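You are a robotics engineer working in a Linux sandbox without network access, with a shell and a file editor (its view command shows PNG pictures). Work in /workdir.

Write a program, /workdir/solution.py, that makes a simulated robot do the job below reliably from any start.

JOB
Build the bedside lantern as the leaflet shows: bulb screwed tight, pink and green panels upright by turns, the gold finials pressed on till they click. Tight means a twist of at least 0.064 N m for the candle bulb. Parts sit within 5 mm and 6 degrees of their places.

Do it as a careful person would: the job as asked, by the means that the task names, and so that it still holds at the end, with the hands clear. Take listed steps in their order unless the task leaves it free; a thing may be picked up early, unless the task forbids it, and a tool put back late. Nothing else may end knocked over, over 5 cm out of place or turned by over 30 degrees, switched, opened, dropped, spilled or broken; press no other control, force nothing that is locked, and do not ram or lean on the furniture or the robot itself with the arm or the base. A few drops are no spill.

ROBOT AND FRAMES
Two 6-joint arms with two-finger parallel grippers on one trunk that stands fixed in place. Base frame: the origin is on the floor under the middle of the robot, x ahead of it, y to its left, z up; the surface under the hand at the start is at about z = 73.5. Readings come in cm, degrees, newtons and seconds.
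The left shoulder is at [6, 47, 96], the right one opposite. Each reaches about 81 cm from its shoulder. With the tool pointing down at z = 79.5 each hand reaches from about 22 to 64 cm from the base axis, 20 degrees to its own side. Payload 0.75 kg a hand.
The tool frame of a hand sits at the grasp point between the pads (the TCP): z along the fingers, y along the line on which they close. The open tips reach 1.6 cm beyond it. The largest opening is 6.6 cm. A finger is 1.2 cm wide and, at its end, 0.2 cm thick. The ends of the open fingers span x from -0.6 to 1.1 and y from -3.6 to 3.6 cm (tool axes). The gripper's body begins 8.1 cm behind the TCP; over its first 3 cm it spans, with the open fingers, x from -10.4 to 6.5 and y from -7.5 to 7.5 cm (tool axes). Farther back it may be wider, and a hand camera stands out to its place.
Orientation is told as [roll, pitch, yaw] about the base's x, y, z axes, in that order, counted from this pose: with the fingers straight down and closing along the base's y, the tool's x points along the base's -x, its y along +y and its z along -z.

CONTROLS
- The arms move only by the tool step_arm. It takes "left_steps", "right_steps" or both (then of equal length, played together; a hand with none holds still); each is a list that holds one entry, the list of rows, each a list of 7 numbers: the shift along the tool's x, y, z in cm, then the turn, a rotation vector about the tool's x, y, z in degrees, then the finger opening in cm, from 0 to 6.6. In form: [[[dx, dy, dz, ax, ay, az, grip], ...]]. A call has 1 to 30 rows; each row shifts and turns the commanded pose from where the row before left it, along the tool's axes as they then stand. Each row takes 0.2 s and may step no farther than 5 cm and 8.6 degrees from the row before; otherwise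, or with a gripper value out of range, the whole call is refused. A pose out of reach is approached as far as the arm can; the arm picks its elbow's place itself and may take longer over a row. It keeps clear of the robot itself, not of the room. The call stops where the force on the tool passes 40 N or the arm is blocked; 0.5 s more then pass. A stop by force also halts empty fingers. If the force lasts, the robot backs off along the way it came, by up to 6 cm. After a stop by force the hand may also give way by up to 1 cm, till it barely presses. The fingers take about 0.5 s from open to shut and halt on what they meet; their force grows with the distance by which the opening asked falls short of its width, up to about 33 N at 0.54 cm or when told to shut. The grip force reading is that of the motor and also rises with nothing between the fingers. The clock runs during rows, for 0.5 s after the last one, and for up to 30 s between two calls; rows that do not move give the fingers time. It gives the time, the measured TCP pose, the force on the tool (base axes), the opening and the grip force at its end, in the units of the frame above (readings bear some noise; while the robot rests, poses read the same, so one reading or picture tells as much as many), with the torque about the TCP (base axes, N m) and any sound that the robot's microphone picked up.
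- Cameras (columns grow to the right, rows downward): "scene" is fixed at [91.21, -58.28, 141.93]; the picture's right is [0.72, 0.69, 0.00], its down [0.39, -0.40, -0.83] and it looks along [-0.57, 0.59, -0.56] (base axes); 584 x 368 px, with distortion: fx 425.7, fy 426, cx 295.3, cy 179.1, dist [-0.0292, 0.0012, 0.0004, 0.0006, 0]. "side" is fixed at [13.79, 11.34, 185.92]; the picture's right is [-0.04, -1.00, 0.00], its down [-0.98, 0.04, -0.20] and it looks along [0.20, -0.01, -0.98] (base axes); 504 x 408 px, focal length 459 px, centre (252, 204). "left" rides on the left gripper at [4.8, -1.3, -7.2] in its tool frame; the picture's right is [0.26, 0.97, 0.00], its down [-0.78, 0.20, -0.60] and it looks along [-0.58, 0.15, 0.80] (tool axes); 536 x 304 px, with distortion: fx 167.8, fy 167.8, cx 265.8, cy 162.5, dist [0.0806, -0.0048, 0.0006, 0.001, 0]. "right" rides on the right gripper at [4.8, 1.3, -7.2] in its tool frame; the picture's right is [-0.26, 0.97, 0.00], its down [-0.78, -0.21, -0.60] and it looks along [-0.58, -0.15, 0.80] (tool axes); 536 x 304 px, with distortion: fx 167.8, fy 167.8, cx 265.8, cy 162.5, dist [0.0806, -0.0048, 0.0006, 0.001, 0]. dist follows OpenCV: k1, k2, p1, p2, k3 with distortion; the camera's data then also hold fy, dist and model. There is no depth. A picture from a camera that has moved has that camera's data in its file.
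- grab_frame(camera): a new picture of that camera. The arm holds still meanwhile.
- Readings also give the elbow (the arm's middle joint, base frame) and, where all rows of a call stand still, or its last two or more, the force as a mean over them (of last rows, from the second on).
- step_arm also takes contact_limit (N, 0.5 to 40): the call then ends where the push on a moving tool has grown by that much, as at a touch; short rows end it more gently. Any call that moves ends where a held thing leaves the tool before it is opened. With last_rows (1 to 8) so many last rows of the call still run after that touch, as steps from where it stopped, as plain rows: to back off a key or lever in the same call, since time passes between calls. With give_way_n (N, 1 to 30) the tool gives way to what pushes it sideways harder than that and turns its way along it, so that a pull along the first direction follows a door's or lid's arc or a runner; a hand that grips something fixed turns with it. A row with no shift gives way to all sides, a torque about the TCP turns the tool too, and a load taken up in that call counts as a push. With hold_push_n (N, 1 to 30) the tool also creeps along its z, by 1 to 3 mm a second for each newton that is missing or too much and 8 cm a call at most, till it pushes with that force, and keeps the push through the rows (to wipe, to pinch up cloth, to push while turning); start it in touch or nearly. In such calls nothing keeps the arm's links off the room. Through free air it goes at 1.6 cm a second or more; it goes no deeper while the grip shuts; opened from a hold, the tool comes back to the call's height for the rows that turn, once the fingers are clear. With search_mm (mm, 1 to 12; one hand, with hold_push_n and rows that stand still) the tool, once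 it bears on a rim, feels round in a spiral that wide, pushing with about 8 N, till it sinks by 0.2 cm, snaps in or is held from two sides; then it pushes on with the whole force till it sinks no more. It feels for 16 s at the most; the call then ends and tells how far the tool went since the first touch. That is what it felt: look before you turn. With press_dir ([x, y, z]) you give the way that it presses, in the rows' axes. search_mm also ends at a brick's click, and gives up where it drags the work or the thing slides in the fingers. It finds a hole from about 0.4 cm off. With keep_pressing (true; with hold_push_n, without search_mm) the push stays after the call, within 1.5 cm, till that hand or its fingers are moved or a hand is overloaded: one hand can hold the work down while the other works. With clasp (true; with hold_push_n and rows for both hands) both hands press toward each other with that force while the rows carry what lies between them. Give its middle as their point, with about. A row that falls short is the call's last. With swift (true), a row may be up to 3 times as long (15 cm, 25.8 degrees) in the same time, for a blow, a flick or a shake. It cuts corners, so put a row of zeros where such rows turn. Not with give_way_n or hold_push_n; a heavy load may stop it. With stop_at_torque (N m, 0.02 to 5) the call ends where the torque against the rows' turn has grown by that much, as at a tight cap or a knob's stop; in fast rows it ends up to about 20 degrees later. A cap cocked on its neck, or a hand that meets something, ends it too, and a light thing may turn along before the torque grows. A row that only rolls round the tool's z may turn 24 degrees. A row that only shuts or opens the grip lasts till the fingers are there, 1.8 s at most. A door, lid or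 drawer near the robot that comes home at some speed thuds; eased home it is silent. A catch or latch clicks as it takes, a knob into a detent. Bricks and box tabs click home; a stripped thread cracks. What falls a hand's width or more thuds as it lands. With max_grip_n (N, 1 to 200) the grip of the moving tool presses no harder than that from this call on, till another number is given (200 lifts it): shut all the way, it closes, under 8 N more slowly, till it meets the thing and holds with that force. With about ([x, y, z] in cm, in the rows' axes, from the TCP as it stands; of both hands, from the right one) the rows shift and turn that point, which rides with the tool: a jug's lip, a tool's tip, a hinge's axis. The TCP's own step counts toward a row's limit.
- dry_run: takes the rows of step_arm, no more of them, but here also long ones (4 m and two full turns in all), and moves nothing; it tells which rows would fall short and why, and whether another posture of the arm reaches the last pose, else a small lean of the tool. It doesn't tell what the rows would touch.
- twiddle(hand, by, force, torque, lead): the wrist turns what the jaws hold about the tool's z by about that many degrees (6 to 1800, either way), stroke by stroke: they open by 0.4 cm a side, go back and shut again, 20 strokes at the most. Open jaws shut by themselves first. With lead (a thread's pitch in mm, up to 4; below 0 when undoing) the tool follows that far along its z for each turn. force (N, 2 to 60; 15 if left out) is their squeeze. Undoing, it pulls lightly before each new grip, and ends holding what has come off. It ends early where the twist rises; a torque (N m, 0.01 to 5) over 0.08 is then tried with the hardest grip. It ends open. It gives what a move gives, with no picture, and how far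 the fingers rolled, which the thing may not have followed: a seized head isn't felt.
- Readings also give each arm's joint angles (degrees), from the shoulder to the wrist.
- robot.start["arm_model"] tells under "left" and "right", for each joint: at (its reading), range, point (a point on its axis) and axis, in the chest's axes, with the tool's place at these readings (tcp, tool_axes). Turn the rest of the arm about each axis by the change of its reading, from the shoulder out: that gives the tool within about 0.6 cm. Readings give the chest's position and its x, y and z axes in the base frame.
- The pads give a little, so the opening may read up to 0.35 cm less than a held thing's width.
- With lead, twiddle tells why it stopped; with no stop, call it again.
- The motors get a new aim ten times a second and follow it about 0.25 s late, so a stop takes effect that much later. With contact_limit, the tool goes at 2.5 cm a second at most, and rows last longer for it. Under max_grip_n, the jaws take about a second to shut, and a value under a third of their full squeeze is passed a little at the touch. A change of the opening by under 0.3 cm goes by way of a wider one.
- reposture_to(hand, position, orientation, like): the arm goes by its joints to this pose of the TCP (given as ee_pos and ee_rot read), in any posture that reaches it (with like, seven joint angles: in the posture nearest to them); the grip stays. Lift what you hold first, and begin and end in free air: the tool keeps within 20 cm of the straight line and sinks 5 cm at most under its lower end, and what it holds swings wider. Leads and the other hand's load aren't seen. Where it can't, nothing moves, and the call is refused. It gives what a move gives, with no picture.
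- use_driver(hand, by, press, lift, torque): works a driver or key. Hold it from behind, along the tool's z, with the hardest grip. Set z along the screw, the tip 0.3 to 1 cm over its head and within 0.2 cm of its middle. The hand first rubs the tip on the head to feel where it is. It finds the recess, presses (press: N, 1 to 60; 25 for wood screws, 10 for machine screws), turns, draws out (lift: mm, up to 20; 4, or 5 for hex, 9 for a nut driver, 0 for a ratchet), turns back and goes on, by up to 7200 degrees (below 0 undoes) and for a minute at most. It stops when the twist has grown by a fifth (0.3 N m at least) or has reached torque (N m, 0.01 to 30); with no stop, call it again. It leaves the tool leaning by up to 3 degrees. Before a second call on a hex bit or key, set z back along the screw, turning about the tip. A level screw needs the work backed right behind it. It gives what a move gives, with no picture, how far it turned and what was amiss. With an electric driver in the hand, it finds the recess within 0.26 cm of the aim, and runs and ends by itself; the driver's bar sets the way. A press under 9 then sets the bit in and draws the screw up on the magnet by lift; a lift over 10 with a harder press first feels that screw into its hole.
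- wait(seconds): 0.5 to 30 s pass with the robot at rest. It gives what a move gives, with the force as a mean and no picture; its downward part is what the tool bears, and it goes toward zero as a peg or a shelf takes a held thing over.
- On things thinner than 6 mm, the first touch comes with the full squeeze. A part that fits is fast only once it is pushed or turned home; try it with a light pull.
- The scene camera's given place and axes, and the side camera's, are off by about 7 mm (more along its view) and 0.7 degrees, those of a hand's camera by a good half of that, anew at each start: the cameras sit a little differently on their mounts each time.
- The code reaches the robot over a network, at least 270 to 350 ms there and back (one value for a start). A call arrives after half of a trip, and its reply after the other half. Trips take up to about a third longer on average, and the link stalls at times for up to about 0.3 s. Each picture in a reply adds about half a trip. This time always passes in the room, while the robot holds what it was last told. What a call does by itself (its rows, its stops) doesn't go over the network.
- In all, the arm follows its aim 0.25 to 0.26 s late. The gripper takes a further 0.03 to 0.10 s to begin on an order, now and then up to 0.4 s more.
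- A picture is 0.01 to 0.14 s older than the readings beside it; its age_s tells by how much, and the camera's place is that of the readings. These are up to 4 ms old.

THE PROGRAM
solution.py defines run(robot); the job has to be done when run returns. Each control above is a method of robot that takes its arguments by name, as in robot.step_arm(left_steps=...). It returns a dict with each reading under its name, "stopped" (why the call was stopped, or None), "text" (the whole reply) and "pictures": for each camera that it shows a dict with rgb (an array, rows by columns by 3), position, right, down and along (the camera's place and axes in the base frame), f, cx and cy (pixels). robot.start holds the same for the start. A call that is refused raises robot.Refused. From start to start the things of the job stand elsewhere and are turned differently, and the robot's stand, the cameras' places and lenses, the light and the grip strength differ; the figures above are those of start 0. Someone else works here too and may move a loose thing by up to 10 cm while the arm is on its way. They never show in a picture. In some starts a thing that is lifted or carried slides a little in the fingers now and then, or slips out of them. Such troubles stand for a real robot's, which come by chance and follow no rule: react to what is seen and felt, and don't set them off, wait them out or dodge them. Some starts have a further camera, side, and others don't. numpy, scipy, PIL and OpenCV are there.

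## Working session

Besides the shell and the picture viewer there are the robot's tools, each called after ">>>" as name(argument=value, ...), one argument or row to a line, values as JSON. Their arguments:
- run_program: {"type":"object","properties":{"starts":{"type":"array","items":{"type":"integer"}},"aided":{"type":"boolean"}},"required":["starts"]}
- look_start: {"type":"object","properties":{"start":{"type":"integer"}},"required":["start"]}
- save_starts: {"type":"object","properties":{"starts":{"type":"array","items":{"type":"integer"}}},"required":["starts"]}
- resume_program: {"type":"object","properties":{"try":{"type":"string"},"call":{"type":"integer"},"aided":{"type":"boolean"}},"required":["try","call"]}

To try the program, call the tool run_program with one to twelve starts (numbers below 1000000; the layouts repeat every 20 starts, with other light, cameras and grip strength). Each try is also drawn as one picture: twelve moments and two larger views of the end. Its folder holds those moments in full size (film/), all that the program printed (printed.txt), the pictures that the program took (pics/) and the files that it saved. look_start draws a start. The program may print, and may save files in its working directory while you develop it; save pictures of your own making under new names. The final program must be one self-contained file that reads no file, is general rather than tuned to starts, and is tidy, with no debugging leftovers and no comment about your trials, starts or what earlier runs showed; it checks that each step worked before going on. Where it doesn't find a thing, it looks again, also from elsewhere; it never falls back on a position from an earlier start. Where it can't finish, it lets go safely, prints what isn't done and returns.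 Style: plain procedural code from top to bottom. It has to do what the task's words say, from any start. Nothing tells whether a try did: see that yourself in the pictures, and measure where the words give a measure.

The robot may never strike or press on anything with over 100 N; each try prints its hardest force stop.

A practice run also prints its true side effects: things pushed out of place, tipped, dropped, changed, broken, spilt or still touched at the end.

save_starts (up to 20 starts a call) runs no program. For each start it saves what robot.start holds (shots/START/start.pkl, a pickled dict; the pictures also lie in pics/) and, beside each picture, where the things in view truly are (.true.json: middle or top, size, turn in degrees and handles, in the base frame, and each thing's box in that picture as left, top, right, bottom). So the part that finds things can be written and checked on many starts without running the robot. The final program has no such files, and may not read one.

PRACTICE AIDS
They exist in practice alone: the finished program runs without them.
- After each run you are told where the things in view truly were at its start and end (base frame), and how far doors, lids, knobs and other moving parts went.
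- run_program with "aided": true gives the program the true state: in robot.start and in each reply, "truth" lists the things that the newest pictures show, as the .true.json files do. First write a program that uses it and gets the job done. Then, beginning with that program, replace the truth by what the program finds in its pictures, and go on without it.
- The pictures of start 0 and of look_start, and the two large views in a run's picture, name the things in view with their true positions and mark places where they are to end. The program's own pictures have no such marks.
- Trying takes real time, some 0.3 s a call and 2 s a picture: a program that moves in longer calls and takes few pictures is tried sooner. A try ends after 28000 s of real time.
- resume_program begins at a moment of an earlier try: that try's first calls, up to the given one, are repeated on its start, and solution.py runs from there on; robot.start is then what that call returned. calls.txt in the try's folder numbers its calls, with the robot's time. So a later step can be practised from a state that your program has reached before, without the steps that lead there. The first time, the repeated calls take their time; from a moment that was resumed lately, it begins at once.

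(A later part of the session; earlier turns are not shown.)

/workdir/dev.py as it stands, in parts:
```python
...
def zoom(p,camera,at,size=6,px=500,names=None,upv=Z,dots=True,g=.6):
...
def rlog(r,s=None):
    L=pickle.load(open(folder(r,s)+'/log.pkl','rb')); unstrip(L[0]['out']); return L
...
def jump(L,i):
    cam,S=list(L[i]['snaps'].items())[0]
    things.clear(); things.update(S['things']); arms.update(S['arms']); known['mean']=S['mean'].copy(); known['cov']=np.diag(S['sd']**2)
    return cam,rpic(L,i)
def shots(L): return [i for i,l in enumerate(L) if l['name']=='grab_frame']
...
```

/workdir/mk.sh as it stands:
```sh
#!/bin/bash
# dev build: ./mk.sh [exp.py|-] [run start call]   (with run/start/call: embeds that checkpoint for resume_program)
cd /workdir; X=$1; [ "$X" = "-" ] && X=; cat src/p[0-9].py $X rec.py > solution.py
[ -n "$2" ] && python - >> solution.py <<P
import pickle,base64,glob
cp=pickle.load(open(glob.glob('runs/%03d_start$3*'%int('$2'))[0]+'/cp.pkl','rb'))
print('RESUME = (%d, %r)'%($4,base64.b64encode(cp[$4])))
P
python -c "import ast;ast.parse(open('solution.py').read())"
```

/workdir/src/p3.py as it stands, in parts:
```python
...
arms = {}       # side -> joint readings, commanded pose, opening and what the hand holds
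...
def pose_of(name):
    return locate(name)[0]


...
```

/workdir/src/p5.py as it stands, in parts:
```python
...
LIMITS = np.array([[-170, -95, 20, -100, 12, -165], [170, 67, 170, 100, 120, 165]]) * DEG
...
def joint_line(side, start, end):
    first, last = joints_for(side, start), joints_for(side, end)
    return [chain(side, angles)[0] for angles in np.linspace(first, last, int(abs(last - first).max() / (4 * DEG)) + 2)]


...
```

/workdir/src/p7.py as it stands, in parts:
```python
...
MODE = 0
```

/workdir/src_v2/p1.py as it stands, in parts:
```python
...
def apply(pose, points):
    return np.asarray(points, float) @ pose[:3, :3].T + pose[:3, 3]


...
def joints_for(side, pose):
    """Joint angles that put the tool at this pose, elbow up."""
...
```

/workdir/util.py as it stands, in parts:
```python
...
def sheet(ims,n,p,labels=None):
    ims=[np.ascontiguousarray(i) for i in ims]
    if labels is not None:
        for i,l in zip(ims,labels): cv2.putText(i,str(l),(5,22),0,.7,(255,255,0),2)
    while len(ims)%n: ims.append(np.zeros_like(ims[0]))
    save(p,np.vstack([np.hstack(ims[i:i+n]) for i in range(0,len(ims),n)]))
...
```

```bash
cd /workdir && python - <<'E'
def sub(f,a,b):
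    s=open(f).read(); assert s.count(a)==1,(f,a,s.count(a)); open(f,'w').write(s.replace(a,b))
sub('src/p5.py','''    first, last = joints_for(side, start), joints_for(side, end)
''','''    first, last = np.clip([joints_for(side, start), joints_for(side, end)], *LIMITS)
''')
E
(timeout 550 python fake.py 0 12 > o1.txt 2>&1 &); timeout 550 python fake.py 16 10 > o2.txt 2>&1; sleep 8; cut -c1-330 o1.txt | head -30;  cut -c1-330 o2.txt | head -30
./mk.sh -
```

```text
0 base [39.   9.4] [50, 65]
[]
    Rbu28/0.2 Lpo10/0.1 Lpo10/0.1 Lpo0/0.1 Lpo0/0.1 Lpo0/0.1 Lpo0/0.1 Lpi10/1.4 Lpi0/0.8 Lpi0/0.8 Lgr0/0.9 Lgr0/0.9 Lgr0/1.0 Lcr40/1.0 Rfi48/2.0 Rfi48/2.0 Rfi40/1.5 Rfi40/1.5 Rfi15/1.3 Rfi48/2.4 | 1097 s 401 calls cpu 18
12 base [38.   5.3] [53, 61]
[]
    Rbu15/0.2 Lpo20/0.2 Lpo20/0.2 Lpo0/0.1 Lpo0/0.1 Lpo0/0.1 Lpo0/0.1 LpiR0/4.2 Rpi20/1.4 Lpi0/0.8 Lpi0/0.8 Lgr10/1.0 Lgr10/1.0 Lgr0/1.0 Rcr28/0.8 Rfi40/1.5 Rfi40/1.7 Rfi28/1.3 Rfi28/1.4 Rfi0/0.7 Rfi15/1.3 | 1146 s 415 calls cpu 24
16 base [38.  11.4] [48, 67]
[]
    Rbu28/0.4 Lpo10/0.1 Lpo0/0.1 Lpo0/0.1 Lpo0/0.1 Lpo0/0.1 Lpo0/0.1 Lpi0/1.0 Lpi0/0.7 Lpi0/0.9 Lgr0/0.8 Lgr0/0.9 Lgr0/1.0 Lcr28/0.3 Rfi48/2.5 Rfi48/2.2 Rfi40/1.5 Rfi40/1.5 Rfi15/1.3 Rfi15/1.3 | 1100 s 400 calls cpu 19
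10 base [37.5 10. ] [49, 65]
[]
    Rbu28/0.2 Lpo10/0.1 Lpo10/0.1 Lpo0/0.1 Lpo0/0.1 Lpo0/0.1 Lpo0/0.1 Lpi10/1.1 Lpi0/0.8 Lpi0/0.9 Lgr0/0.8 Lgr0/0.9 Lgr0/1.0 Lcr28/0.4 Rfi48/2.0 Rfi48/1.8 Rfi40/1.5 Rfi40/1.5 Rfi15/1.3 Rfi48/2.3 | 1096 s 400 calls cpu 20
```

>>> run_program(
  starts=[8,16,3,18,27,29,30,20],
)

```text
start 8: the program ran to its end; ended at 703 s after 409 calls; force stops 3, the hardest at 44 N; side effects: none; picture: runs/012_start8/film.png
truly, at the start (base frame, cm): lantern base middle [48.9, -4.9, 77.1], turned -4.0 degrees; lantern post middle [52.0, 10.6, 82.4], turned -90.0 degrees; plum blossom panel middle [51.5, 22.8, 81.2], turned -90.0 degrees; lantern post middle [49.0, 15.6, 82.4], turned -90.0 degrees; bamboo panel middle [43.5, 22.8, 81.2], turned -90.0 degrees; lantern post middle [45.2, 10.6, 82.4], turned -90.0 degrees; plum blossom panel middle [35.5, 22.8, 81.2], turned -90.0 degrees; lantern post middle [42.2, 15.6, 82.4], turned -90.0 degrees; bamboo panel middle [51.5, 31.3, 81.2], turned -90.0 degrees; lantern post middle [38.4, 10.6, 82.4], turned -90.0 degrees; plum blossom panel middle [43.5, 31.3, 81.2], turned -90.0 degrees; lantern post middle [35.4, 15.6, 82.4], turned -90.0 degrees; bamboo panel middle [35.5, 31.3, 81.2], turned -90.0 degrees; lantern crown middle [42.9, -26.9, 76.4], turned -90.0 degrees; gold finial middle [35.9, -39.9, 75.6], turned -90.0 degrees; gold finial middle [45.1, -42.3, 75.6], turned 148.0 degrees
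truly, at the end (base frame, cm): lantern base middle [45.3, -4.0, 77.1], turned -5.0 degrees; lantern post middle [42.0, 3.2, 84.4], turned -97.0 degrees; plum blossom panel middle [51.5, 22.8, 81.2], turned -90.0 degrees; lantern post middle [50.0, 2.5, 84.4], turned -83.0 degrees; bamboo panel middle [43.5, 22.8, 81.2], turned -90.0 degrees; lantern post middle [40.7, -10.5, 84.4], turned -107.0 degrees; plum blossom panel middle [35.5, 22.8, 81.2], turned -90.0 degrees; lantern post middle [37.4, -3.3, 84.4], turned -110.0 degrees; bamboo panel middle [51.5, 31.3, 81.2], turned -90.0 degrees; lantern post middle [48.7, -11.3, 84.4], turned -114.0 degrees; plum blossom panel middle [43.5, 31.3, 81.2], turned -90.0 degrees; lantern post middle [53.3, -4.8, 84.4], turned -151.0 degrees; bamboo panel middle [35.5, 31.3, 81.2], turned -90.0 degrees; lantern crown middle [45.4, -4.0, 92.2], turned -65.0 degrees; gold finial middle [35.9, -39.9, 75.6], turned -90.0 degrees; gold finial middle [45.1, -42.3, 75.6], turned 148.0 degrees
Trouble: the right arm was stopped: stopped in row 1 (right hand): the force on the tool passed its limit at 44 N (the readings are from after the stop); the commanded pose is now the measured one.
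Trouble: the right arm was stopped: stopped in row 1 (right hand): the force on the tool passed its limit at 40 N (the readings are from after the stop); the commanded pose is now the measured one.
Trouble: the finial 1 isn't where it was.
Trouble: the right arm was stopped: stopped in row 1 (right hand): the force on the tool passed its limit at 40 N (the readings are from after the stop); the commanded pose is now the measured one.
Not done: bulb, pink, green, finial.

start 16: the program ran to its end; ended at 668 s after 403 calls; force stops 1, the hardest at 50 N; side effects: none; picture: runs/012_start16/film.png
truly, at the start (base frame, cm): lantern base middle [38.0, 11.4, 77.1], turned -91.0 degrees; lantern post middle [46.1, 26.3, 82.4], turned -91.0 degrees; plum blossom panel middle [45.7, 38.5, 81.2], turned -91.0 degrees; lantern post middle [43.1, 31.4, 82.4], turned -91.0 degrees; bamboo panel middle [37.7, 38.6, 81.2], turned -91.0 degrees; lantern post middle [39.3, 26.4, 82.4], turned -91.0 degrees; plum blossom panel middle [29.7, 38.7, 81.2], turned -91.0 degrees; lantern post middle [36.3, 31.4, 82.4], turned -91.0 degrees; bamboo panel middle [45.8, 47.0, 81.2], turned -91.0 degrees; lantern post middle [32.5, 26.4, 82.4], turned -91.0 degrees; plum blossom panel middle [37.8, 47.1, 81.2], turned -91.0 degrees; lantern post middle [29.5, 31.5, 82.4], turned -91.0 degrees; bamboo panel middle [29.8, 47.2, 81.2], turned -91.0 degrees; lantern crown middle [36.8, -11.1, 76.4], turned -91.0 degrees; gold finial middle [29.6, -24.0, 75.6], turned -91.0 degrees; gold finial middle [34.0, -24.0, 75.6], turned -168.0 degrees
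truly, at the end (base frame, cm): lantern base middle [37.9, 11.4, 77.1], turned -90.0 degrees; lantern post middle [44.9, 15.4, 84.4], turned -103.0 degrees; plum blossom panel middle [45.7, 38.5, 81.2], turned -91.0 degrees; lantern post middle [37.9, 3.5, 84.4], turned -124.0 degrees; bamboo panel middle [37.7, 38.6, 81.2], turned -91.0 degrees; lantern post middle [31.0, 15.4, 84.4], turned -105.0 degrees; plum blossom panel middle [29.7, 38.7, 81.2], turned -91.0 degrees; lantern post middle [44.8, 7.4, 84.4], turned -125.0 degrees; bamboo panel middle [45.8, 47.0, 81.2], turned -91.0 degrees; lantern post middle [38.0, 19.4, 84.4], turned -102.0 degrees; plum blossom panel middle [37.8, 47.1, 81.2], turned -91.0 degrees; lantern post middle [31.0, 7.5, 84.4], turned -102.0 degrees; bamboo panel middle [29.8, 47.2, 81.2], turned -91.0 degrees; lantern crown middle [37.9, 11.4, 92.2], turned -90.0 degrees; gold finial middle [29.6, -24.0, 75.6], turned -91.0 degrees; gold finial middle [37.1, 23.1, 75.3], turned -175.0 degrees
Trouble: the finial 1 isn't where it was.
Trouble: the left arm was stopped: stopped in row 1 (left hand): the force on the tool passed its limit at 50 N (the readings are from after the stop); the commanded pose is now the measured one.
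Trouble: the finial 1 doesn't go into its place.
Trouble: the finial 1 isn't where it was.
Not done: bulb, pink, green, finial.

start 3: the program ran to its end; ended at 526 s after 299 calls; force stops 0; side effects: none; picture: runs/012_start3/film.png
truly, at the start (base frame, cm): lantern base middle [37.5, 0.0, 77.1], turned -90.0 degrees; lantern post middle [45.5, 15.0, 82.4], turned -90.0 degrees; plum blossom panel middle [45.0, 27.2, 81.2], turned -90.0 degrees; lantern post middle [42.5, 20.0, 82.4], turned -90.0 degrees; bamboo panel middle [37.0, 27.2, 81.2], turned -90.0 degrees; lantern post middle [38.7, 15.0, 82.4], turned -90.0 degrees; plum blossom panel middle [29.0, 27.2, 81.2], turned -90.0 degrees; lantern post middle [35.7, 20.0, 82.4], turned -90.0 degrees; bamboo panel middle [45.0, 35.7, 81.2], turned -90.0 degrees; lantern post middle [31.9, 15.0, 82.4], turned -90.0 degrees; plum blossom panel middle [37.0, 35.7, 81.2], turned -90.0 degrees; lantern post middle [28.9, 20.0, 82.4], turned -90.0 degrees; bamboo panel middle [29.0, 35.7, 81.2], turned -90.0 degrees; lantern crown middle [36.5, -22.5, 76.4], turned -90.0 degrees; gold finial middle [29.5, -35.5, 75.6], turned -90.0 degrees; gold finial middle [35.0, -35.5, 75.6], turned -90.0 degrees
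truly, at the end (base frame, cm): lantern base middle [37.5, 0.0, 77.1], turned -90.0 degrees; lantern post middle [44.4, -4.0, 84.4], turned -81.0 degrees; plum blossom panel middle [45.0, 27.2, 81.2], turned -90.0 degrees; lantern post middle [44.4, 4.0, 84.4], turned -103.0 degrees; bamboo panel middle [37.0, 27.2, 81.2], turned -90.0 degrees; lantern post middle [30.6, -4.0, 84.4], turned -123.0 degrees; plum blossom panel middle [30.4, 27.2, 81.2], turned -90.0 degrees; lantern post middle [37.5, 8.0, 84.4], turned -106.0 degrees; bamboo panel middle [45.0, 35.7, 81.2], turned -90.0 degrees; lantern post middle [37.5, -8.0, 84.4], turned -104.0 degrees; plum blossom panel middle [37.0, 35.7, 81.2], turned -90.0 degrees; lantern post middle [30.6, 4.0, 84.4], turned -128.0 degrees; bamboo panel middle [29.0, 35.7, 81.2], turned -90.0 degrees; lantern crown middle [36.5, -22.5, 76.4], turned -90.0 degrees; gold finial middle [29.5, -35.5, 75.6], turned -90.0 degrees; gold finial middle [35.0, -35.5, 75.6], turned -90.0 degrees
Trouble: the post 1 doesn't go into its place.
Trouble: the pink 3 isn't where it was.
Trouble: the pink 3 can't be brought to its place as it is held.
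Trouble: the pink 3 can't be brought to its place as it is held.
Not done: bulb, pink, green, crown, finial.

start 18: the program ran to its end; ended at 609 s after 327 calls; force stops 0; side effects: none; picture: runs/012_start18/film.png
truly, at the start (base frame, cm): lantern base middle [39.6, -0.1, 77.1], turned 84.0 degrees; lantern post middle [45.5, 15.0, 82.4], turned -90.0 degrees; plum blossom panel middle [45.0, 27.2, 81.2], turned -90.0 degrees; lantern post middle [42.5, 20.0, 82.4], turned -90.0 degrees; bamboo panel middle [37.0, 27.2, 81.2], turned -90.0 degrees; lantern post middle [38.7, 15.0, 82.4], turned -90.0 degrees; plum blossom panel middle [29.0, 27.2, 81.2], turned -90.0 degrees; lantern post middle [35.7, 20.0, 82.4], turned -90.0 degrees; bamboo panel middle [45.0, 35.7, 81.2], turned -90.0 degrees; lantern post middle [31.9, 15.0, 82.4], turned -90.0 degrees; plum blossom panel middle [37.0, 35.7, 81.2], turned -90.0 degrees; lantern post middle [28.9, 20.0, 82.4], turned -90.0 degrees; bamboo panel middle [29.0, 35.7, 81.2], turned -90.0 degrees; lantern crown middle [36.5, -22.5, 76.4], turned -90.0 degrees; gold finial middle [29.5, -35.5, 75.6], turned -90.0 degrees; gold finial middle [35.0, -35.5, 75.6], turned -90.0 degrees
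truly, at the end (base frame, cm): lantern base middle [39.6, -0.1, 77.1], turned 84.0 degrees; lantern post middle [46.1, -4.8, 84.4], turned -108.0 degrees; plum blossom panel middle [45.0, 27.2, 81.2], turned -90.0 degrees; lantern post middle [46.9, 3.2, 84.4], turned -106.0 degrees; bamboo panel middle [37.0, 27.2, 81.2], turned -90.0 degrees; lantern post middle [33.1, 4.6, 84.4], turned -109.0 degrees; plum blossom panel middle [29.9, 27.2, 81.2], turned -90.0 degrees; lantern post middle [32.3, -3.4, 84.4], turned -107.0 degrees; bamboo panel middle [45.0, 35.7, 81.2], turned -90.0 degrees; lantern post middle [38.8, -8.0, 84.4], turned -106.0 degrees; plum blossom panel middle [37.0, 35.7, 81.2], turned -90.0 degrees; lantern post middle [40.4, 7.9, 84.4], turned -91.0 degrees; bamboo panel middle [29.0, 35.7, 81.2], turned -90.0 degrees; lantern crown middle [36.5, -22.5, 76.4], turned -90.0 degrees; gold finial middle [29.5, -35.5, 75.6], turned -90.0 degrees; gold finial middle [35.0, -35.5, 75.6], turned -90.0 degrees
Trouble: the pink 3 isn't where it was.
Trouble: the pink 3 can't be brought to its place as it is held.
Trouble: the pink 3 can't be brought to its place as it is held.
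Trouble: the pink 3 can't be brought to its place as it is held.
Not done: bulb, pink, green, crown, finial.

start 27: the program ran to its end; ended at 704 s after 403 calls; force stops 2, the hardest at 42 N; side effects: none; picture: runs/012_start27/film.png
truly, at the start (base frame, cm): lantern base middle [37.9, -0.7, 77.1], turned -91.0 degrees; lantern post middle [46.0, 14.2, 82.4], turned -91.0 degrees; plum blossom panel middle [45.7, 26.4, 81.2], turned -91.0 degrees; lantern post middle [43.1, 19.2, 82.4], turned -91.0 degrees; bamboo panel middle [37.7, 26.5, 81.2], turned -91.0 degrees; lantern post middle [39.2, 14.3, 82.4], turned -91.0 degrees; plum blossom panel middle [29.7, 26.6, 81.2], turned -91.0 degrees; lantern post middle [36.3, 19.3, 82.4], turned -91.0 degrees; bamboo panel middle [45.7, 34.9, 81.2], turned -91.0 degrees; lantern post middle [32.4, 14.3, 82.4], turned -91.0 degrees; plum blossom panel middle [37.7, 35.0, 81.2], turned -91.0 degrees; lantern post middle [29.5, 19.4, 82.4], turned -91.0 degrees; bamboo panel middle [29.7, 35.1, 81.2], turned -91.0 degrees; lantern crown middle [36.6, -23.2, 76.4], turned -91.0 degrees; gold finial middle [29.5, -36.1, 75.6], turned -91.0 degrees; gold finial middle [35.0, -36.2, 75.6], turned -91.0 degrees
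truly, at the end (base frame, cm): lantern base middle [37.9, -0.8, 77.1], turned -91.0 degrees; lantern post middle [44.8, -4.8, 84.4], turned -107.0 degrees; plum blossom panel middle [45.7, 26.4, 81.2], turned -91.0 degrees; lantern post middle [30.9, -4.7, 84.4], turned -123.0 degrees; bamboo panel middle [37.7, 26.5, 81.2], turned -91.0 degrees; lantern post middle [38.0, 7.2, 84.4], turned -104.0 degrees; plum blossom panel middle [29.7, 26.5, 81.2], turned -91.0 degrees; lantern post middle [44.9, 3.2, 84.4], turned -102.0 degrees; bamboo panel middle [45.7, 34.9, 81.2], turned -91.0 degrees; lantern post middle [37.8, -8.8, 84.4], turned -100.0 degrees; plum blossom panel middle [37.7, 35.0, 81.2], turned -91.0 degrees; lantern post middle [31.0, 3.3, 84.4], turned -99.0 degrees; bamboo panel middle [29.7, 35.0, 81.2], turned -91.0 degrees; lantern crown middle [37.9, -0.7, 92.2], turned -31.0 degrees; gold finial middle [29.5, -36.2, 75.6], turned -91.0 degrees; gold finial middle [35.0, -36.2, 75.6], turned -91.0 degrees
Trouble: the post 3 doesn't go into its place.
Trouble: the right arm was stopped: stopped in row 1 (right hand): the force on the tool passed its limit at 42 N (the readings are from after the stop); the commanded pose is now the measured one.
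Trouble: the finial 2 isn't where it was.
Trouble: the right arm was stopped: stopped in row 1 (right hand): the force on the tool passed its limit at 40 N (the readings are from after the stop); the commanded pose is now the measured one.
Not done: bulb, pink, green, finial.

start 29: the program ran to its end; ended at 730 s after 383 calls; force stops 2, the hardest at 46 N; side effects: la crown is still touched; la knob1 is still touched; la post5 does not stay where it was left; la crown does not stay where it was left; picture: runs/012_start29/film.png
truly, at the start (base frame, cm): lantern base middle [32.9, -3.8, 77.1], turned -92.0 degrees; lantern post middle [41.5, 10.9, 82.4], turned -92.0 degrees; plum blossom panel middle [41.5, 23.1, 81.2], turned -92.0 degrees; lantern post middle [38.7, 16.0, 82.4], turned -92.0 degrees; bamboo panel middle [33.5, 23.4, 81.2], turned -92.0 degrees; lantern post middle [34.7, 11.1, 82.4], turned -92.0 degrees; plum blossom panel middle [25.5, 23.7, 81.2], turned -92.0 degrees; lantern post middle [31.9, 16.2, 82.4], turned -92.0 degrees; bamboo panel middle [41.8, 31.6, 81.2], turned -92.0 degrees; lantern post middle [27.9, 11.4, 82.4], turned -92.0 degrees; plum blossom panel middle [33.8, 31.9, 81.2], turned -92.0 degrees; lantern post middle [25.1, 16.5, 82.4], turned -92.0 degrees; bamboo panel middle [25.8, 32.2, 81.2], turned -92.0 degrees; lantern crown middle [31.1, -26.3, 76.4], turned -92.0 degrees; gold finial middle [26.1, -39.9, 75.6], turned 113.0 degrees; gold finial middle [30.2, -40.9, 75.6], turned 176.0 degrees
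truly, at the end (base frame, cm): lantern base middle [33.0, -3.8, 77.1], turned -92.0 degrees; lantern post middle [32.6, -11.8, 84.4], turned -126.0 degrees; plum blossom panel middle [41.5, 23.1, 81.2], turned -92.0 degrees; lantern post middle [40.0, -0.1, 84.4], turned -104.0 degrees; bamboo panel middle [33.5, 23.4, 81.2], turned -92.0 degrees; lantern post middle [26.2, 0.4, 84.4], turned -105.0 degrees; plum blossom panel middle [25.5, 23.7, 81.2], turned -92.0 degrees; lantern post middle [25.9, -7.6, 84.4], turned -108.0 degrees; bamboo panel middle [41.8, 31.6, 81.2], turned -92.0 degrees; lantern post middle [39.7, -8.1, 84.4], turned -124.0 degrees; plum blossom panel middle [33.8, 31.9, 81.2], turned -92.0 degrees; lantern post middle [32.6, -40.3, 81.8], turned -152.0 degrees; bamboo panel middle [25.8, 32.2, 81.2], turned -92.0 degrees; lantern crown middle [28.6, -41.3, 91.9], turned -166.0 degrees; gold finial middle [26.1, -39.9, 75.6], turned 113.0 degrees; gold finial middle [35.6, -39.5, 89.7], turned 86.0 degrees
Trouble: the finial 4 isn't where it was.
Trouble: the crown isn't where it was.
Trouble: the finial 1 can't be brought to its place as it is held.
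Trouble: the finial 1 can't be brought to its place as it is held.
While setting a part down: the right arm was stopped: stopped in row 7 (right hand): the force on the tool passed its limit at 46 N (the readings are from after the stop); the commanded pose is now the measured one.
While taking the right hand clear: the right arm was stopped: stopped in row 9 (right hand): the force on the tool passed its limit at 42 N (the readings are from after the stop); the commanded pose is now the measured one.
Not done: bulb, post, pink, green, crown, finial.

start 30: the program ran to its end; ended at 1175 s after 656 calls; force stops 0; side effects: none; picture: runs/012_start30/film.png
truly, at the start (base frame, cm): lantern base middle [37.5, 10.0, 77.1], turned -90.0 degrees; lantern post middle [45.5, 25.0, 82.4], turned -90.0 degrees; plum blossom panel middle [45.0, 37.2, 81.2], turned -90.0 degrees; lantern post middle [42.5, 30.0, 82.4], turned -90.0 degrees; bamboo panel middle [37.0, 37.2, 81.2], turned -90.0 degrees; lantern post middle [38.7, 25.0, 82.4], turned -90.0 degrees; plum blossom panel middle [29.0, 37.2, 81.2], turned -90.0 degrees; lantern post middle [35.7, 30.0, 82.4], turned -90.0 degrees; bamboo panel middle [45.0, 45.7, 81.2], turned -90.0 degrees; lantern post middle [31.9, 25.0, 82.4], turned -90.0 degrees; plum blossom panel middle [37.0, 45.7, 81.2], turned -90.0 degrees; lantern post middle [28.9, 30.0, 82.4], turned -90.0 degrees; bamboo panel middle [29.0, 45.7, 81.2], turned -90.0 degrees; lantern crown middle [36.5, -12.5, 76.4], turned -90.0 degrees; gold finial middle [29.5, -25.5, 75.6], turned -90.0 degrees; gold finial middle [38.9, -27.1, 75.6], turned -40.0 degrees
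truly, at the end (base frame, cm): lantern base middle [37.6, 10.0, 77.1], turned -90.0 degrees; lantern post middle [37.7, 2.0, 84.4], turned -122.0 degrees; plum blossom panel middle [41.1, 16.0, 83.2], turned -30.0 degrees; lantern post middle [30.8, 5.8, 84.5], turned -122.0 degrees; bamboo panel middle [44.5, 10.0, 83.2], turned -89.0 degrees; lantern post middle [37.5, 18.0, 84.4], turned -102.0 degrees; plum blossom panel middle [42.1, 2.1, 77.5], turned -150.0 degrees; lantern post middle [44.5, 6.1, 84.4], turned -118.0 degrees; bamboo panel middle [34.4, 4.2, 83.2], turned -30.0 degrees; lantern post middle [44.5, 14.1, 84.4], turned -103.0 degrees; plum blossom panel middle [29.4, 10.1, 83.2], turned -89.0 degrees; lantern post middle [30.6, 13.9, 84.4], turned -100.0 degrees; bamboo panel middle [34.3, 15.5, 78.5], turned 30.0 degrees; lantern crown middle [36.5, -12.5, 76.4], turned -90.0 degrees; gold finial middle [29.5, -25.5, 75.6], turned -90.0 degrees; gold finial middle [38.9, -27.1, 75.6], turned -40.0 degrees
Trouble: the pink 2 isn't where it was.
Trouble: a pink doesn't sit as it should.
Trouble: the base isn't where it was.
Trouble: the pink 2 doesn't go into its place.
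Not done: bulb, pink, crown, finial.

start 20: the program ran to its end; ended at 754 s after 441 calls; force stops 4, the hardest at 50 N; side effects: none; picture: runs/012_start20/film.png
truly, at the start (base frame, cm): lantern base middle [39.0, 9.4, 77.1], turned -89.0 degrees; lantern post middle [46.7, 24.5, 82.4], turned -89.0 degrees; plum blossom panel middle [46.0, 36.7, 81.2], turned -89.0 degrees; lantern post middle [43.6, 29.5, 82.4], turned -89.0 degrees; bamboo panel middle [38.0, 36.6, 81.2], turned -89.0 degrees; lantern post middle [39.9, 24.4, 82.4], turned -89.0 degrees; plum blossom panel middle [30.0, 36.4, 81.2], turned -89.0 degrees; lantern post middle [36.8, 29.3, 82.4], turned -89.0 degrees; bamboo panel middle [45.8, 45.2, 81.2], turned -89.0 degrees; lantern post middle [33.1, 24.3, 82.4], turned -89.0 degrees; plum blossom panel middle [37.8, 45.0, 81.2], turned -89.0 degrees; lantern post middle [30.0, 29.2, 82.4], turned -89.0 degrees; bamboo panel middle [29.8, 44.9, 81.2], turned -89.0 degrees; lantern crown middle [40.0, -14.7, 76.4], turned 7.0 degrees; gold finial middle [31.7, -26.3, 75.6], turned -89.0 degrees; gold finial middle [37.2, -26.2, 75.6], turned -89.0 degrees
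truly, at the end (base frame, cm): lantern base middle [39.0, 9.3, 77.1], turned -89.0 degrees; lantern post middle [32.2, 5.2, 84.4], turned -122.0 degrees; plum blossom panel middle [46.0, 36.7, 81.2], turned -89.0 degrees; lantern post middle [45.8, 13.4, 84.4], turned -121.0 degrees; bamboo panel middle [38.0, 36.5, 81.2], turned -89.0 degrees; lantern post middle [32.0, 13.2, 84.4], turned -100.0 degrees; plum blossom panel middle [30.0, 36.4, 81.2], turned -89.0 degrees; lantern post middle [46.0, 5.5, 84.4], turned -100.0 degrees; bamboo panel middle [45.8, 45.2, 81.2], turned -89.0 degrees; lantern post middle [39.2, 1.3, 84.4], turned -100.0 degrees; plum blossom panel middle [37.8, 45.0, 81.2], turned -89.0 degrees; lantern post middle [38.8, 17.3, 84.4], turned -91.0 degrees; bamboo panel middle [29.8, 44.9, 81.2], turned -89.0 degrees; lantern crown middle [39.0, 9.3, 92.2], turned 31.0 degrees; gold finial middle [31.7, -26.3, 75.6], turned -89.0 degrees; gold finial middle [37.4, -26.7, 75.6], turned -60.0 degrees
Trouble: the right arm was stopped: stopped in row 1 (right hand): the force on the tool passed its limit at 40 N (the readings are from after the stop); the commanded pose is now the measured one.
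Trouble: the right arm was stopped: stopped in row 1 (right hand): the force on the tool passed its limit at 42 N (the readings are from after the stop); the commanded pose is now the measured one.
Trouble: the right arm was stopped: stopped in row 1 (right hand): the force on the tool passed its limit at 48 N (the readings are from after the stop); the commanded pose is now the measured one.
Trouble: the right arm was stopped: stopped in row 1 (right hand): the force on the tool passed its limit at 50 N (the readings are from after the stop); the commanded pose is now the measured one.
Not done: bulb, pink, green, finial.
```

```bash
cd /workdir
awk '/plan .* crown/{p=1} p' runs/012_start20/notes.txt | grep -v " find \| paper " | sed -n '1,75p' | cut -c1-165
```

```text
[213 363s] plan 1.05 left crown  40.00
[215 369s] inspect crown 0/0.00
[217 373s] inspect crown 221/0.77
[219 375s] inspect crown 182/0.65
[219 375s] at crown [-0.21  0.01 -0.02]
[220 377s] opening 2.03
[222 379s] inspect crown 180/0.66
[222 379s] held [ 0.05 -0.   -0.06 -0.21 -0.38  0.08]
[225 385s] inspect crown 178/0.59 base 0/0.00
[227 387s] inspect crown 176/0.59 base 2/1.00
[229 390s] inspect crown 168/0.60 base 14/1.00
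[229 390s] hover [-0.05  0.04 -0.26] 0.33 [ 0.07 -0.01 -0.04 -0.25 -0.33  0.17]
[230 392s] lower 1.85 [-0.07  0.14  1.7 ] [ 0.1 -1.6  2.8]
[231 394s] lower 1.35 [-0.08  0.18  1.27] [ 0.9 -1.4  2.3]
[232 396s] lower -0.20 [ 0.03 -0.07  0.13] [-0.2 -1.8  6.2]
[234 397s] inspect crown 152/0.58 base 18/1.00
[236 399s] inspect crown 167/0.71 base 6/1.00
[236 399s] placed crown [0.01 0.03 0.06] 0.20
[244 410s] missing []
[244 410s] sits [('crown', array([0.01, 0.05, 0.05]), np.float64(0.08843226358341376))]
[244 410s] CHECKPOINT
[244 410s] plan 2.06 right finial 1  48.00
[247 420s] inspect finial 1 0/0.00
[249 424s] inspect finial 1 24/0.81
[251 426s] inspect finial 1 21/0.75
[251 426s] at finial 1 [ 0.01 -0.09 -0.09]
[252 428s] opening 1.74
[254 430s] inspect finial 1 19/0.64
[254 430s] held [-0.07  0.   -0.06  0.01  0.06 -0.01]
[257 440s] inspect finial 1 20/0.62 crown 30/0.80
[259 442s] inspect finial 1 20/0.59 crown 36/0.75
[261 445s] inspect finial 1 20/0.53 crown 81/0.68
[261 445s] again 0.59 [ 0.05  0.03 -0.33 -0.06 -0.59  0.19]
[261 445s] hover [-0.17  0.33 -0.44] 0.88 [-0.03  0.   -0.13 -0.01 -0.    0.03]
[263 447s] inspect finial 1 20/0.58 crown 79/0.68
[263 447s] hover [-0.25  0.21 -0.41] 0.54 [-0.03  0.   -0.14 -0.02 -0.02  0.05]
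[265 450s] inspect finial 1 20/0.63 crown 81/0.61
[265 450s] hover [-0.04 -0.02 -0.26] 0.36 [-0.03  0.   -0.15 -0.04 -0.08  0.08]
[266 452s] lower 0.75 [-0.02 -0.1   1.18] [10.1 14.4  0.8]
[268 454s] inspect finial 1 20/0.68 crown 81/0.60
[268 454s] hover [-0.2   0.15 -0.6 ] 0.56 [-0.02  0.   -0.17 -0.05 -0.12  0.1 ]
[270 457s] inspect finial 1 20/0.62 crown 80/0.60
[270 457s] hover [-0.05  0.08 -0.11] 0.07 [-0.01  0.01 -0.18 -0.06 -0.15  0.12]
[271 459s] lower 0.75 [ 0.08 -0.04  0.84] [2.2 1.7 3.5]
[272 461s] lower 0.25 [ 0.08 -0.11  0.35] [1.2 0.9 3.1]
[273 462s] step_arm ['heard: snap']
[273 462s] lower -0.20 [ 0.08 -0.22  0.22] [2.7 2.5 5.2]
[274 464s] press [46.12 13.56 91.5 ] [-2.5 -4.9 10.2]
[275 464s] press [46.07 13.38 91.03] [ 0.1 -0.1 18.3]
[276 466s] press [45.99 13.2  91.  ] [ 2.3  4.7 26.1]
[277 467s] step_arm ['heard: pop', 'stops so far: 1, the hardest at 40 N', 'stopped in row 1 (right hand): the force on the tool passed its limit at 40 N (the readin
[278 468s] reposture_to ['heard: snap', 'stops so far: 1, the hardest at 40 N']
[278 468s] TROUBLE the right arm was stopped: stopped in row 1 (right hand): the force on the tool passed its limit at 40 N (the readings are from after the stop); t
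[279 470s] step_arm ['heard: pop', 'stops so far: 1, the hardest at 40 N']
[280 476s] step_arm ['stops so far: 1, the hardest at 40 N']
[281 480s] step_arm ['stops so far: 1, the hardest at 40 N']
[283 482s] step_arm ['stops so far: 1, the hardest at 40 N']
[285 485s] step_arm ['stops so far: 1, the hardest at 40 N']
[287 488s] step_arm ['stops so far: 1, the hardest at 40 N']
[288 488s] missing []
[289 492s] step_arm ['stops so far: 1, the hardest at 40 N']
[290 497s] step_arm ['stops so far: 1, the hardest at 40 N']
[291 497s] inspect finial 1 18/0.67
[292 500s] step_arm ['stops so far: 1, the hardest at 40 N']
[293 500s] inspect finial 1 20/0.79
[293 500s] gauged [-0.18  0.09 -0.85 -0.17 -1.62  0.28]
[294 504s] step_arm ['stops so far: 1, the hardest at 40 N']
[294 504s] CHECKPOINT
[295 507s] step_arm ['stops so far: 1, the hardest at 40 N']
[296 507s] inspect finial 1 20/0.74 crown 24/0.84
[297 509s] step_arm ['stops so far: 1, the hardest at 40 N']
[298 509s] inspect finial 1 20/0.74 crown 29/0.76
[299 512s] step_arm ['stops so far: 1, the hardest at 40 N']
[300 512s] inspect finial 1 20/0.58 crown 77/0.59
[300 512s] hover [ 0.01  0.15 -0.29] 0.15 [-0.18  0.09 -0.82 -0.12 -0.78  0.19]
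```

```bash
cd /workdir && for s in 8 16 27 29 20; do echo "== $s"; awk '/plan .* finial/{p=1} p' runs/012_start$s/notes.txt | grep "heard\|lower\|press\|plan\|TROUBLE\|gauged\|placed" | sed "s/'stops so far[^']*',* *//; s/step_arm //; s/ \+/ /g; s/ [0-9]*s\]/]/" | cut -c1-60 | head -42 | awk '{printf "%s | ", $0} NR%3==0{print ""}'; echo; done
```

```text
== 8
[228] plan 1.46 right finial 1 40.00 | [245] lower 0.75 [0.04 0.04 0.95] [1.4 2. 3.1] | [246] lower 0.25 [0.05 0.06 0.47] [1. 0.7 2.8] | 
[247] lower -0.20 [0.03 0.07 0.2 ] [1.9 1.8 4.3] | [248] ['heard: snap'] | [248] press [50.18 2.72 91.35] [ 0.7 1. 11.5] | 
[249] press [49.99 2.59 91.31] [-0.5 -1.2 18.8] | [250] press [49.82 2.38 91. ] [ 4.8 5.5 24.5] | [251] press [49.77 2.36 90.96] [ 9.5 9.5 33.6] | 
[252] ['heard: pop', 'stopped in row 1 (right hand): the for | [253] reposture_to ['heard: snap', ] | [253] TROUBLE the right arm was stopped: stopped in row 1 (r | 
[254] ['heard: pop', ] | [268] gauged [-0.06 0.05 -0.72 -0.13 -0.21 0.49] | [276] lower 0.75 [-0.09 0.07 1.35] [-2. -4.1 5.6] | 
[279] lower 0.75 [-0.13 0.17 1.33] [-3.1 -3.6 4.9] | [282] lower 0.75 [-0.09 0.09 1.35] [2.2 2.7 6.2] | [285] lower 0.75 [ 0.13 -0.1 0.4 ] [-8.1 -7.7 0.9] | 
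[286] lower 0.25 [-0.07 -0.03 0.41] [0.4 0.1 3.3] | [287] lower -0.20 [-0.12 0.08 0.29] [3.2 2.6 6.3] | [288] ['heard: snap', ] | 
[288] press [50.06 2.59 91.58] [ 0.6 0.9 13.8] | [289] ['heard: pop', ] | [289] press [49.97 2.46 91.53] [ 1.9 3.2 20.7] | 
[290] press [49.86 2.36 91.52] [ 5.8 6.5 28.5] | [292] reposture_to ['heard: snap', ] | [292] TROUBLE the right arm was stopped: stopped in row 1 (r | 
[293] ['heard: pop', ] | [307] gauged [ 0.07 0.12 -0.96 0.23 -3.11 -0.17] | [315] lower 0.75 [-0.07 0.23 1.44] [5.2 5.8 9.2] | 
[317] TROUBLE the finial 1 isn't where it was | [332] gauged [ 0.14 0.15 -1.08 0.61 -5.3 -0.78] | [340] lower 0.75 [-0. 0.13 1.54] [3.2 3.1 6.5] | 
[343] lower 0.75 [-0.1 0.1 1.51] [0.9 1. 7.1] | [346] lower 0.75 [0.02 0.12 1.53] [11.7 12.7 4.2] | [349] lower 0.75 [-0.07 0.15 1.51] [10.7 11.9 3. ] | 
[352] lower 0.75 [-0. 0.11 1.54] [10.7 12.3 4.7] | [355] lower 0.75 [-0.08 0.1 1.51] [-2.1 -2.8 5.6] | [358] lower 0.75 [-0.06 -0.07 0.65] [13. 13.2 0. ] | 
[359] lower 0.25 [-0.09 0.09 0.45] [6.7 5.8 6. ] | [360] lower -0.20 [-0.11 0.25 0.41] [9. 9.5 9.6] | [361] press [50.49 3.22 91.59] [ 8.3 8.1 13.4] | 

== 16
[208] plan 2.48 right finial 1 relay 0.00 | [226] lower 0.75 [0.01 0.23 0.96] [-2.9 -3.8 2.4] | [227] lower 0.25 [0.08 0.32 0.6 ] [-1.9 -3.2 5.2] | 
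[231] placed finial 1 [0.35 0.49 0. ] 0.00 | [231] plan 0.47 left finial 1 15.00 | [250] lower 0.75 [ 0.11 -0.24 0.98] [ 1.4 -1.4 6.5] | 
[251] lower 0.25 [ 0.23 -0.27 0.55] [ 1.8 -2. 6.8] | [252] press [38.45 19.71 91.53] [ 4. -2.8 8.2] | [253] press [38.36 19.77 91.37] [ 3.8 -0.7 14.9] | 
[254] press [38.29 19.73 91.33] [ 7.4 -3.2 21.7] | [255] press [38.21 19.72 91.3 ] [ 8. -2. 30.5] | [256] press [38.13 19.71 91.27] [10.1 -2.5 36. ] | 
[257] ['heard: thud'] | [258] TROUBLE the finial 1 isn't where it was | [267] plan 2.34 left finial 1 40.00 | 
[285] lower 0.75 [0.11 0.13 1.02] [-0.3 -0.3 5.6] | [286] lower 0.25 [0.04 0.08 0.67] [ 1.6 -1.8 8.3] | [289] lower 0.75 [-0.03 0.02 0.8 ] [ 0.9 -1.1 2.3] | 
[290] lower 0.25 [-0.15 0.01 0.54] [ 3. -4.9 7.9] | [291] press [37.72 19.51 91.34] [ 3.5 -3.4 15.5] | [292] press [37.66 19.45 91.3 ] [ 0.7 4.7 24.8] | 
[293] press [37.72 19.3 91.26] [ 2.8 4.2 37.4] | [295] TROUBLE the left arm was stopped: stopped in row 1 (le | [308] gauged [-0.8 0.05 -0.18 0.06 -0.56 -0.33] | 
[316] lower 0.75 [-0.38 0.05 1.26] [-0.3 -1.2 6.9] | [319] lower 0.75 [-0.24 0.08 1.08] [ 0.7 -0.3 5. ] | [322] lower 0.75 [-0.08 0.06 0.94] [-1.8 2.8 4.1] | 
[323] lower 0.25 [-0.3 -0. 0.86] [-1.6 1.4 8.9] | [326] lower 0.75 [-0.22 -0.02 1.09] [-1.8 0.4 4.5] | [329] lower 0.75 [-0.15 -0.06 1.02] [ 0. -0.9 5. ] | 
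[332] lower 0.75 [-0.16 0.05 1.03] [ 0. -1. 5.5] | [335] lower 0.75 [-0.08 -0.01 0.88] [-1.3 1.5 4.7] | [336] lower 0.25 [-0.28 -0.03 0.83] [-0.4 -0.3 8.3] | 
[339] lower 0.75 [-0.2 0.01 0.99] [ 0.3 -0.8 4.4] | [340] lower 0.25 [-0.38 -0.08 0.91] [ 0.6 -1.6 9.8] | [343] lower 0.75 [-0.17 0.03 0.89] [ 0.1 -1.1 4.3] | 
[344] lower 0.25 [-0.36 -0.05 0.84] [1.2 0. 8.8] | [347] lower 0.75 [-0.08 -0.08 0.87] [0.5 0.2 2.7] | [348] lower 0.25 [-0.27 -0.04 0.8 ] [-0.9 -1.4 6.5] | 
[351] lower 0.75 [ 0.03 -0.04 0.88] [ 0.1 -1.2 2.7] | [352] lower 0.25 [-0.22 -0.11 0.78] [-2.4 1.3 8.5] | [355] lower 0.75 [-0.05 -0.06 0.84] [-0.2 0.3 4.8] | 

== 27
[304] plan 1.27 right finial 2 28.00 | [321] lower 0.75 [0.06 0.18 0.46] [-4.5 -4.4 1.5] | [322] ['heard: snap'] | 
[322] lower 0.25 [-0.01 -0.05 0.14] [2.7 3.8 4. ] | [323] lower -0.20 [-0.03 -0.29 0.11] [6.4 8.2 8.6] | [324] press [44.95 3.08 91.37] [ 6.4 6.5 14.3] | 
[325] press [44.75 2.83 91.33] [-1.3 -0.9 18.6] | [326] press [44.67 2.73 91.29] [ 3.2 3.5 28.2] | [327] press [44.55 2.58 91.29] [ 1.3 1.8 31.8] | 
[328] ['heard: pop', 'stopped in row 1 (right hand): the for | [329] reposture_to ['heard: snap', ] | [329] TROUBLE the right arm was stopped: stopped in row 1 (r | 
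[330] ['heard: pop', ] | [344] gauged [ 0.03 0.07 -0.32 0.14 -1.02 0.03] | [353] lower 0.75 [-0. -0.15 1.38] [ 9. 12.5 3.3] | 
[356] lower 0.75 [-0. -0.39 1.35] [ 6.9 8.4 10.5] | [358] TROUBLE the finial 2 isn't where it was | [373] gauged [ 0.07 0.1 -0.4 0.69 -2.07 0.2 ] | 
[381] lower 0.75 [-0.12 -0.06 0.72] [11.4 15.2 1.2] | [382] lower 0.25 [-0.07 -0.09 0.46] [-7.3 -9.8 1.9] | [383] lower -0.20 [-0.05 -0.35 0.44] [6.1 8.7 9.5] | 
[384] press [44.93 3.04 91.65] [ 5.4 8.1 16.3] | [385] press [44.7 2.92 91.63] [ 1.1 1.3 23. ] | [386] press [44.63 2.91 91.6 ] [ 1.8 2.1 28.8] | 
[388] TROUBLE the right arm was stopped: stopped in row 1 (r | [396] lower 0.75 [ 0.42 -0.03 0.61] [-2.5 -0.2 2.7] | [397] lower 0.25 [-0.36 0.35 0.51] [-7.4 -1.1 2.7] | 
[398] lower -0.20 [-0.5 0.31 0.33] [-7.3 -2.7 8.1] | [402] placed finial 2 [-0.62 0.26 0. ] 0.00 | 
== 29
[210] plan 0.99 right finial 4 15.00 | [214] TROUBLE the finial 4 isn't where it was | [223] plan 1.23 right finial 1 15.00 | 
[240] lower 0.75 [-0.06 0.08 0.82] [1.3 2.8 4.8] | [241] ['heard: snap'] | [241] lower 0.25 [-0.16 0.24 0.67] [-1.9 -3.1 6.1] | 
[243] TROUBLE the crown isn't where it was | [312] TROUBLE the finial 1 can't be brought to its place as  | [376] TROUBLE the finial 1 can't be brought to its place as  | 
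[380] ['heard: pop', 'stopped in row 7 (right hand): the for | 
== 20
[244] plan 2.06 right finial 1 48.00 | [266] lower 0.75 [-0.02 -0.1 1.18] [10.1 14.4 0.8] | [271] lower 0.75 [ 0.08 -0.04 0.84] [2.2 1.7 3.5] | 
[272] lower 0.25 [ 0.08 -0.11 0.35] [1.2 0.9 3.1] | [273] ['heard: snap'] | [273] lower -0.20 [ 0.08 -0.22 0.22] [2.7 2.5 5.2] | 
[274] press [46.12 13.56 91.5 ] [-2.5 -4.9 10.2] | [275] press [46.07 13.38 91.03] [ 0.1 -0.1 18.3] | [276] press [45.99 13.2 91. ] [ 2.3 4.7 26.1] | 
[277] ['heard: pop', 'stopped in row 1 (right hand): the for | [278] reposture_to ['heard: snap', ] | [278] TROUBLE the right arm was stopped: stopped in row 1 (r | 
[279] ['heard: pop', ] | [293] gauged [-0.18 0.09 -0.85 -0.17 -1.62 0.28] | [301] lower 0.75 [ 0.04 -0.11 1.26] [-1.7 -4.9 5.8] | 
[304] lower 0.75 [-0.03 -0.03 1.31] [11.5 17.3 -0.1] | [307] lower 0.75 [ 0.12 -0.26 1.22] [3. 4.9 6.6] | [310] lower 0.75 [ 0.04 -0.27 1.26] [-6.7 -9.3 3.2] | 
[313] lower 0.75 [ 0.2 -0.3 1.59] [11.8 17.3 -0.1] | [316] lower 0.75 [ 0.14 -0.35 1.25] [3.5 3.4 6.3] | [319] lower 0.75 [ 0.01 -0.1 0.88] [-0.3 -0.1 2.6] | 
[320] lower 0.25 [ 0.03 -0.11 0.25] [2.8 4. 3.5] | [321] lower -0.20 [ 0.01 -0.25 0.2 ] [-2.6 -5.7 4. ] | [322] press [46.66 13.92 91.41] [ 4.1 7.6 12.1] | 
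[323] press [46.52 13.57 91.15] [ 0.3 0.8 16.9] | [324] press [46.38 13.42 91.14] [-5. -8. 21.6] | [325] press [46.32 13.34 91.12] [ 2.8 3.2 31.4] | 
[327] TROUBLE the right arm was stopped: stopped in row 1 (r | [342] gauged [-0.49 0.08 -0.72 -0.13 5.16 0.35] | [350] lower 0.75 [ 0.05 -0.17 1.11] [4.8 5.8 4.3] | 
[353] lower 0.75 [ 0.02 -0.16 1.12] [1.4 1.1 2.4] | [356] lower 0.75 [-0.05 -0.2 1.17] [-0.4 -0.4 3.3] | [359] lower 0.75 [ 0.09 -0.13 1.12] [2.6 1.1 3. ] | 
[362] lower 0.75 [-0.03 -0.11 1.13] [0.9 1. 2.5] | [365] lower 0.75 [ 0.12 -0.12 1.12] [0.8 0.5 2.5] | [370] lower 0.75 [ 0.01 -0.19 1.24] [-0.3 -0.5 2.8] | 
[373] lower 0.75 [ 0.05 -0.13 1.06] [0.3 1.6 2.6] | [376] lower 0.75 [-0.1 -0.21 1.11] [0.8 0.3 2.1] | [379] lower 0.75 [-0.03 -0.34 1.1 ] [3.3 4.4 4.8] | 
[382] lower 0.75 [ 0.01 -0.08 0.61] [3.9 2.8 1.8] | [383] lower 0.25 [ 0. -0.1 0.46] [2.3 1.9 1.7] | [384] lower -0.20 [-0.03 -0.16 0.33] [0.9 0.8 3.3] | 
```

```bash
cd /workdir && cat > ov2.py <<'E'
from dev import *
# usage: ov2.py run size start:i,i ...  zoom on the held/named thing (name via n=...)
r=int(sys.argv[1]); size=float(sys.argv[2]); ims=[];lab=[]; name=None; z=1
for a in sys.argv[3:]:
    if a[:2]=='n=': name=a[2:].replace('_',' ') or None; continue
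    if a[:2]=='z=': z=float(a[2:]); continue
    s,I=a.split(':'); L=rlog(r,int(s))
    for i in map(int,I.split(',')):
        i=min(j for j in shots(L) if j>=i); cam,p=jump(L,i); n=name or arms[cam]['held']
        at=apply(pose_of(n),[0,0,z]) if n in things else apply(pose_of(cam),[0,0,1])
        ims.append(zoom(p,cam+' camera',at,size,300,upv=pose_of(cam)[:3,0])); lab.append(f'{s}:{i}')
sheet(ims,min(5,len(ims)),'v/a.png',lab)
E
python ov2.py 12 6 16:236,240,242,247,249 16:270,274,276,284,288 20:249,251,254,265,270
```

```text
(no output)
```

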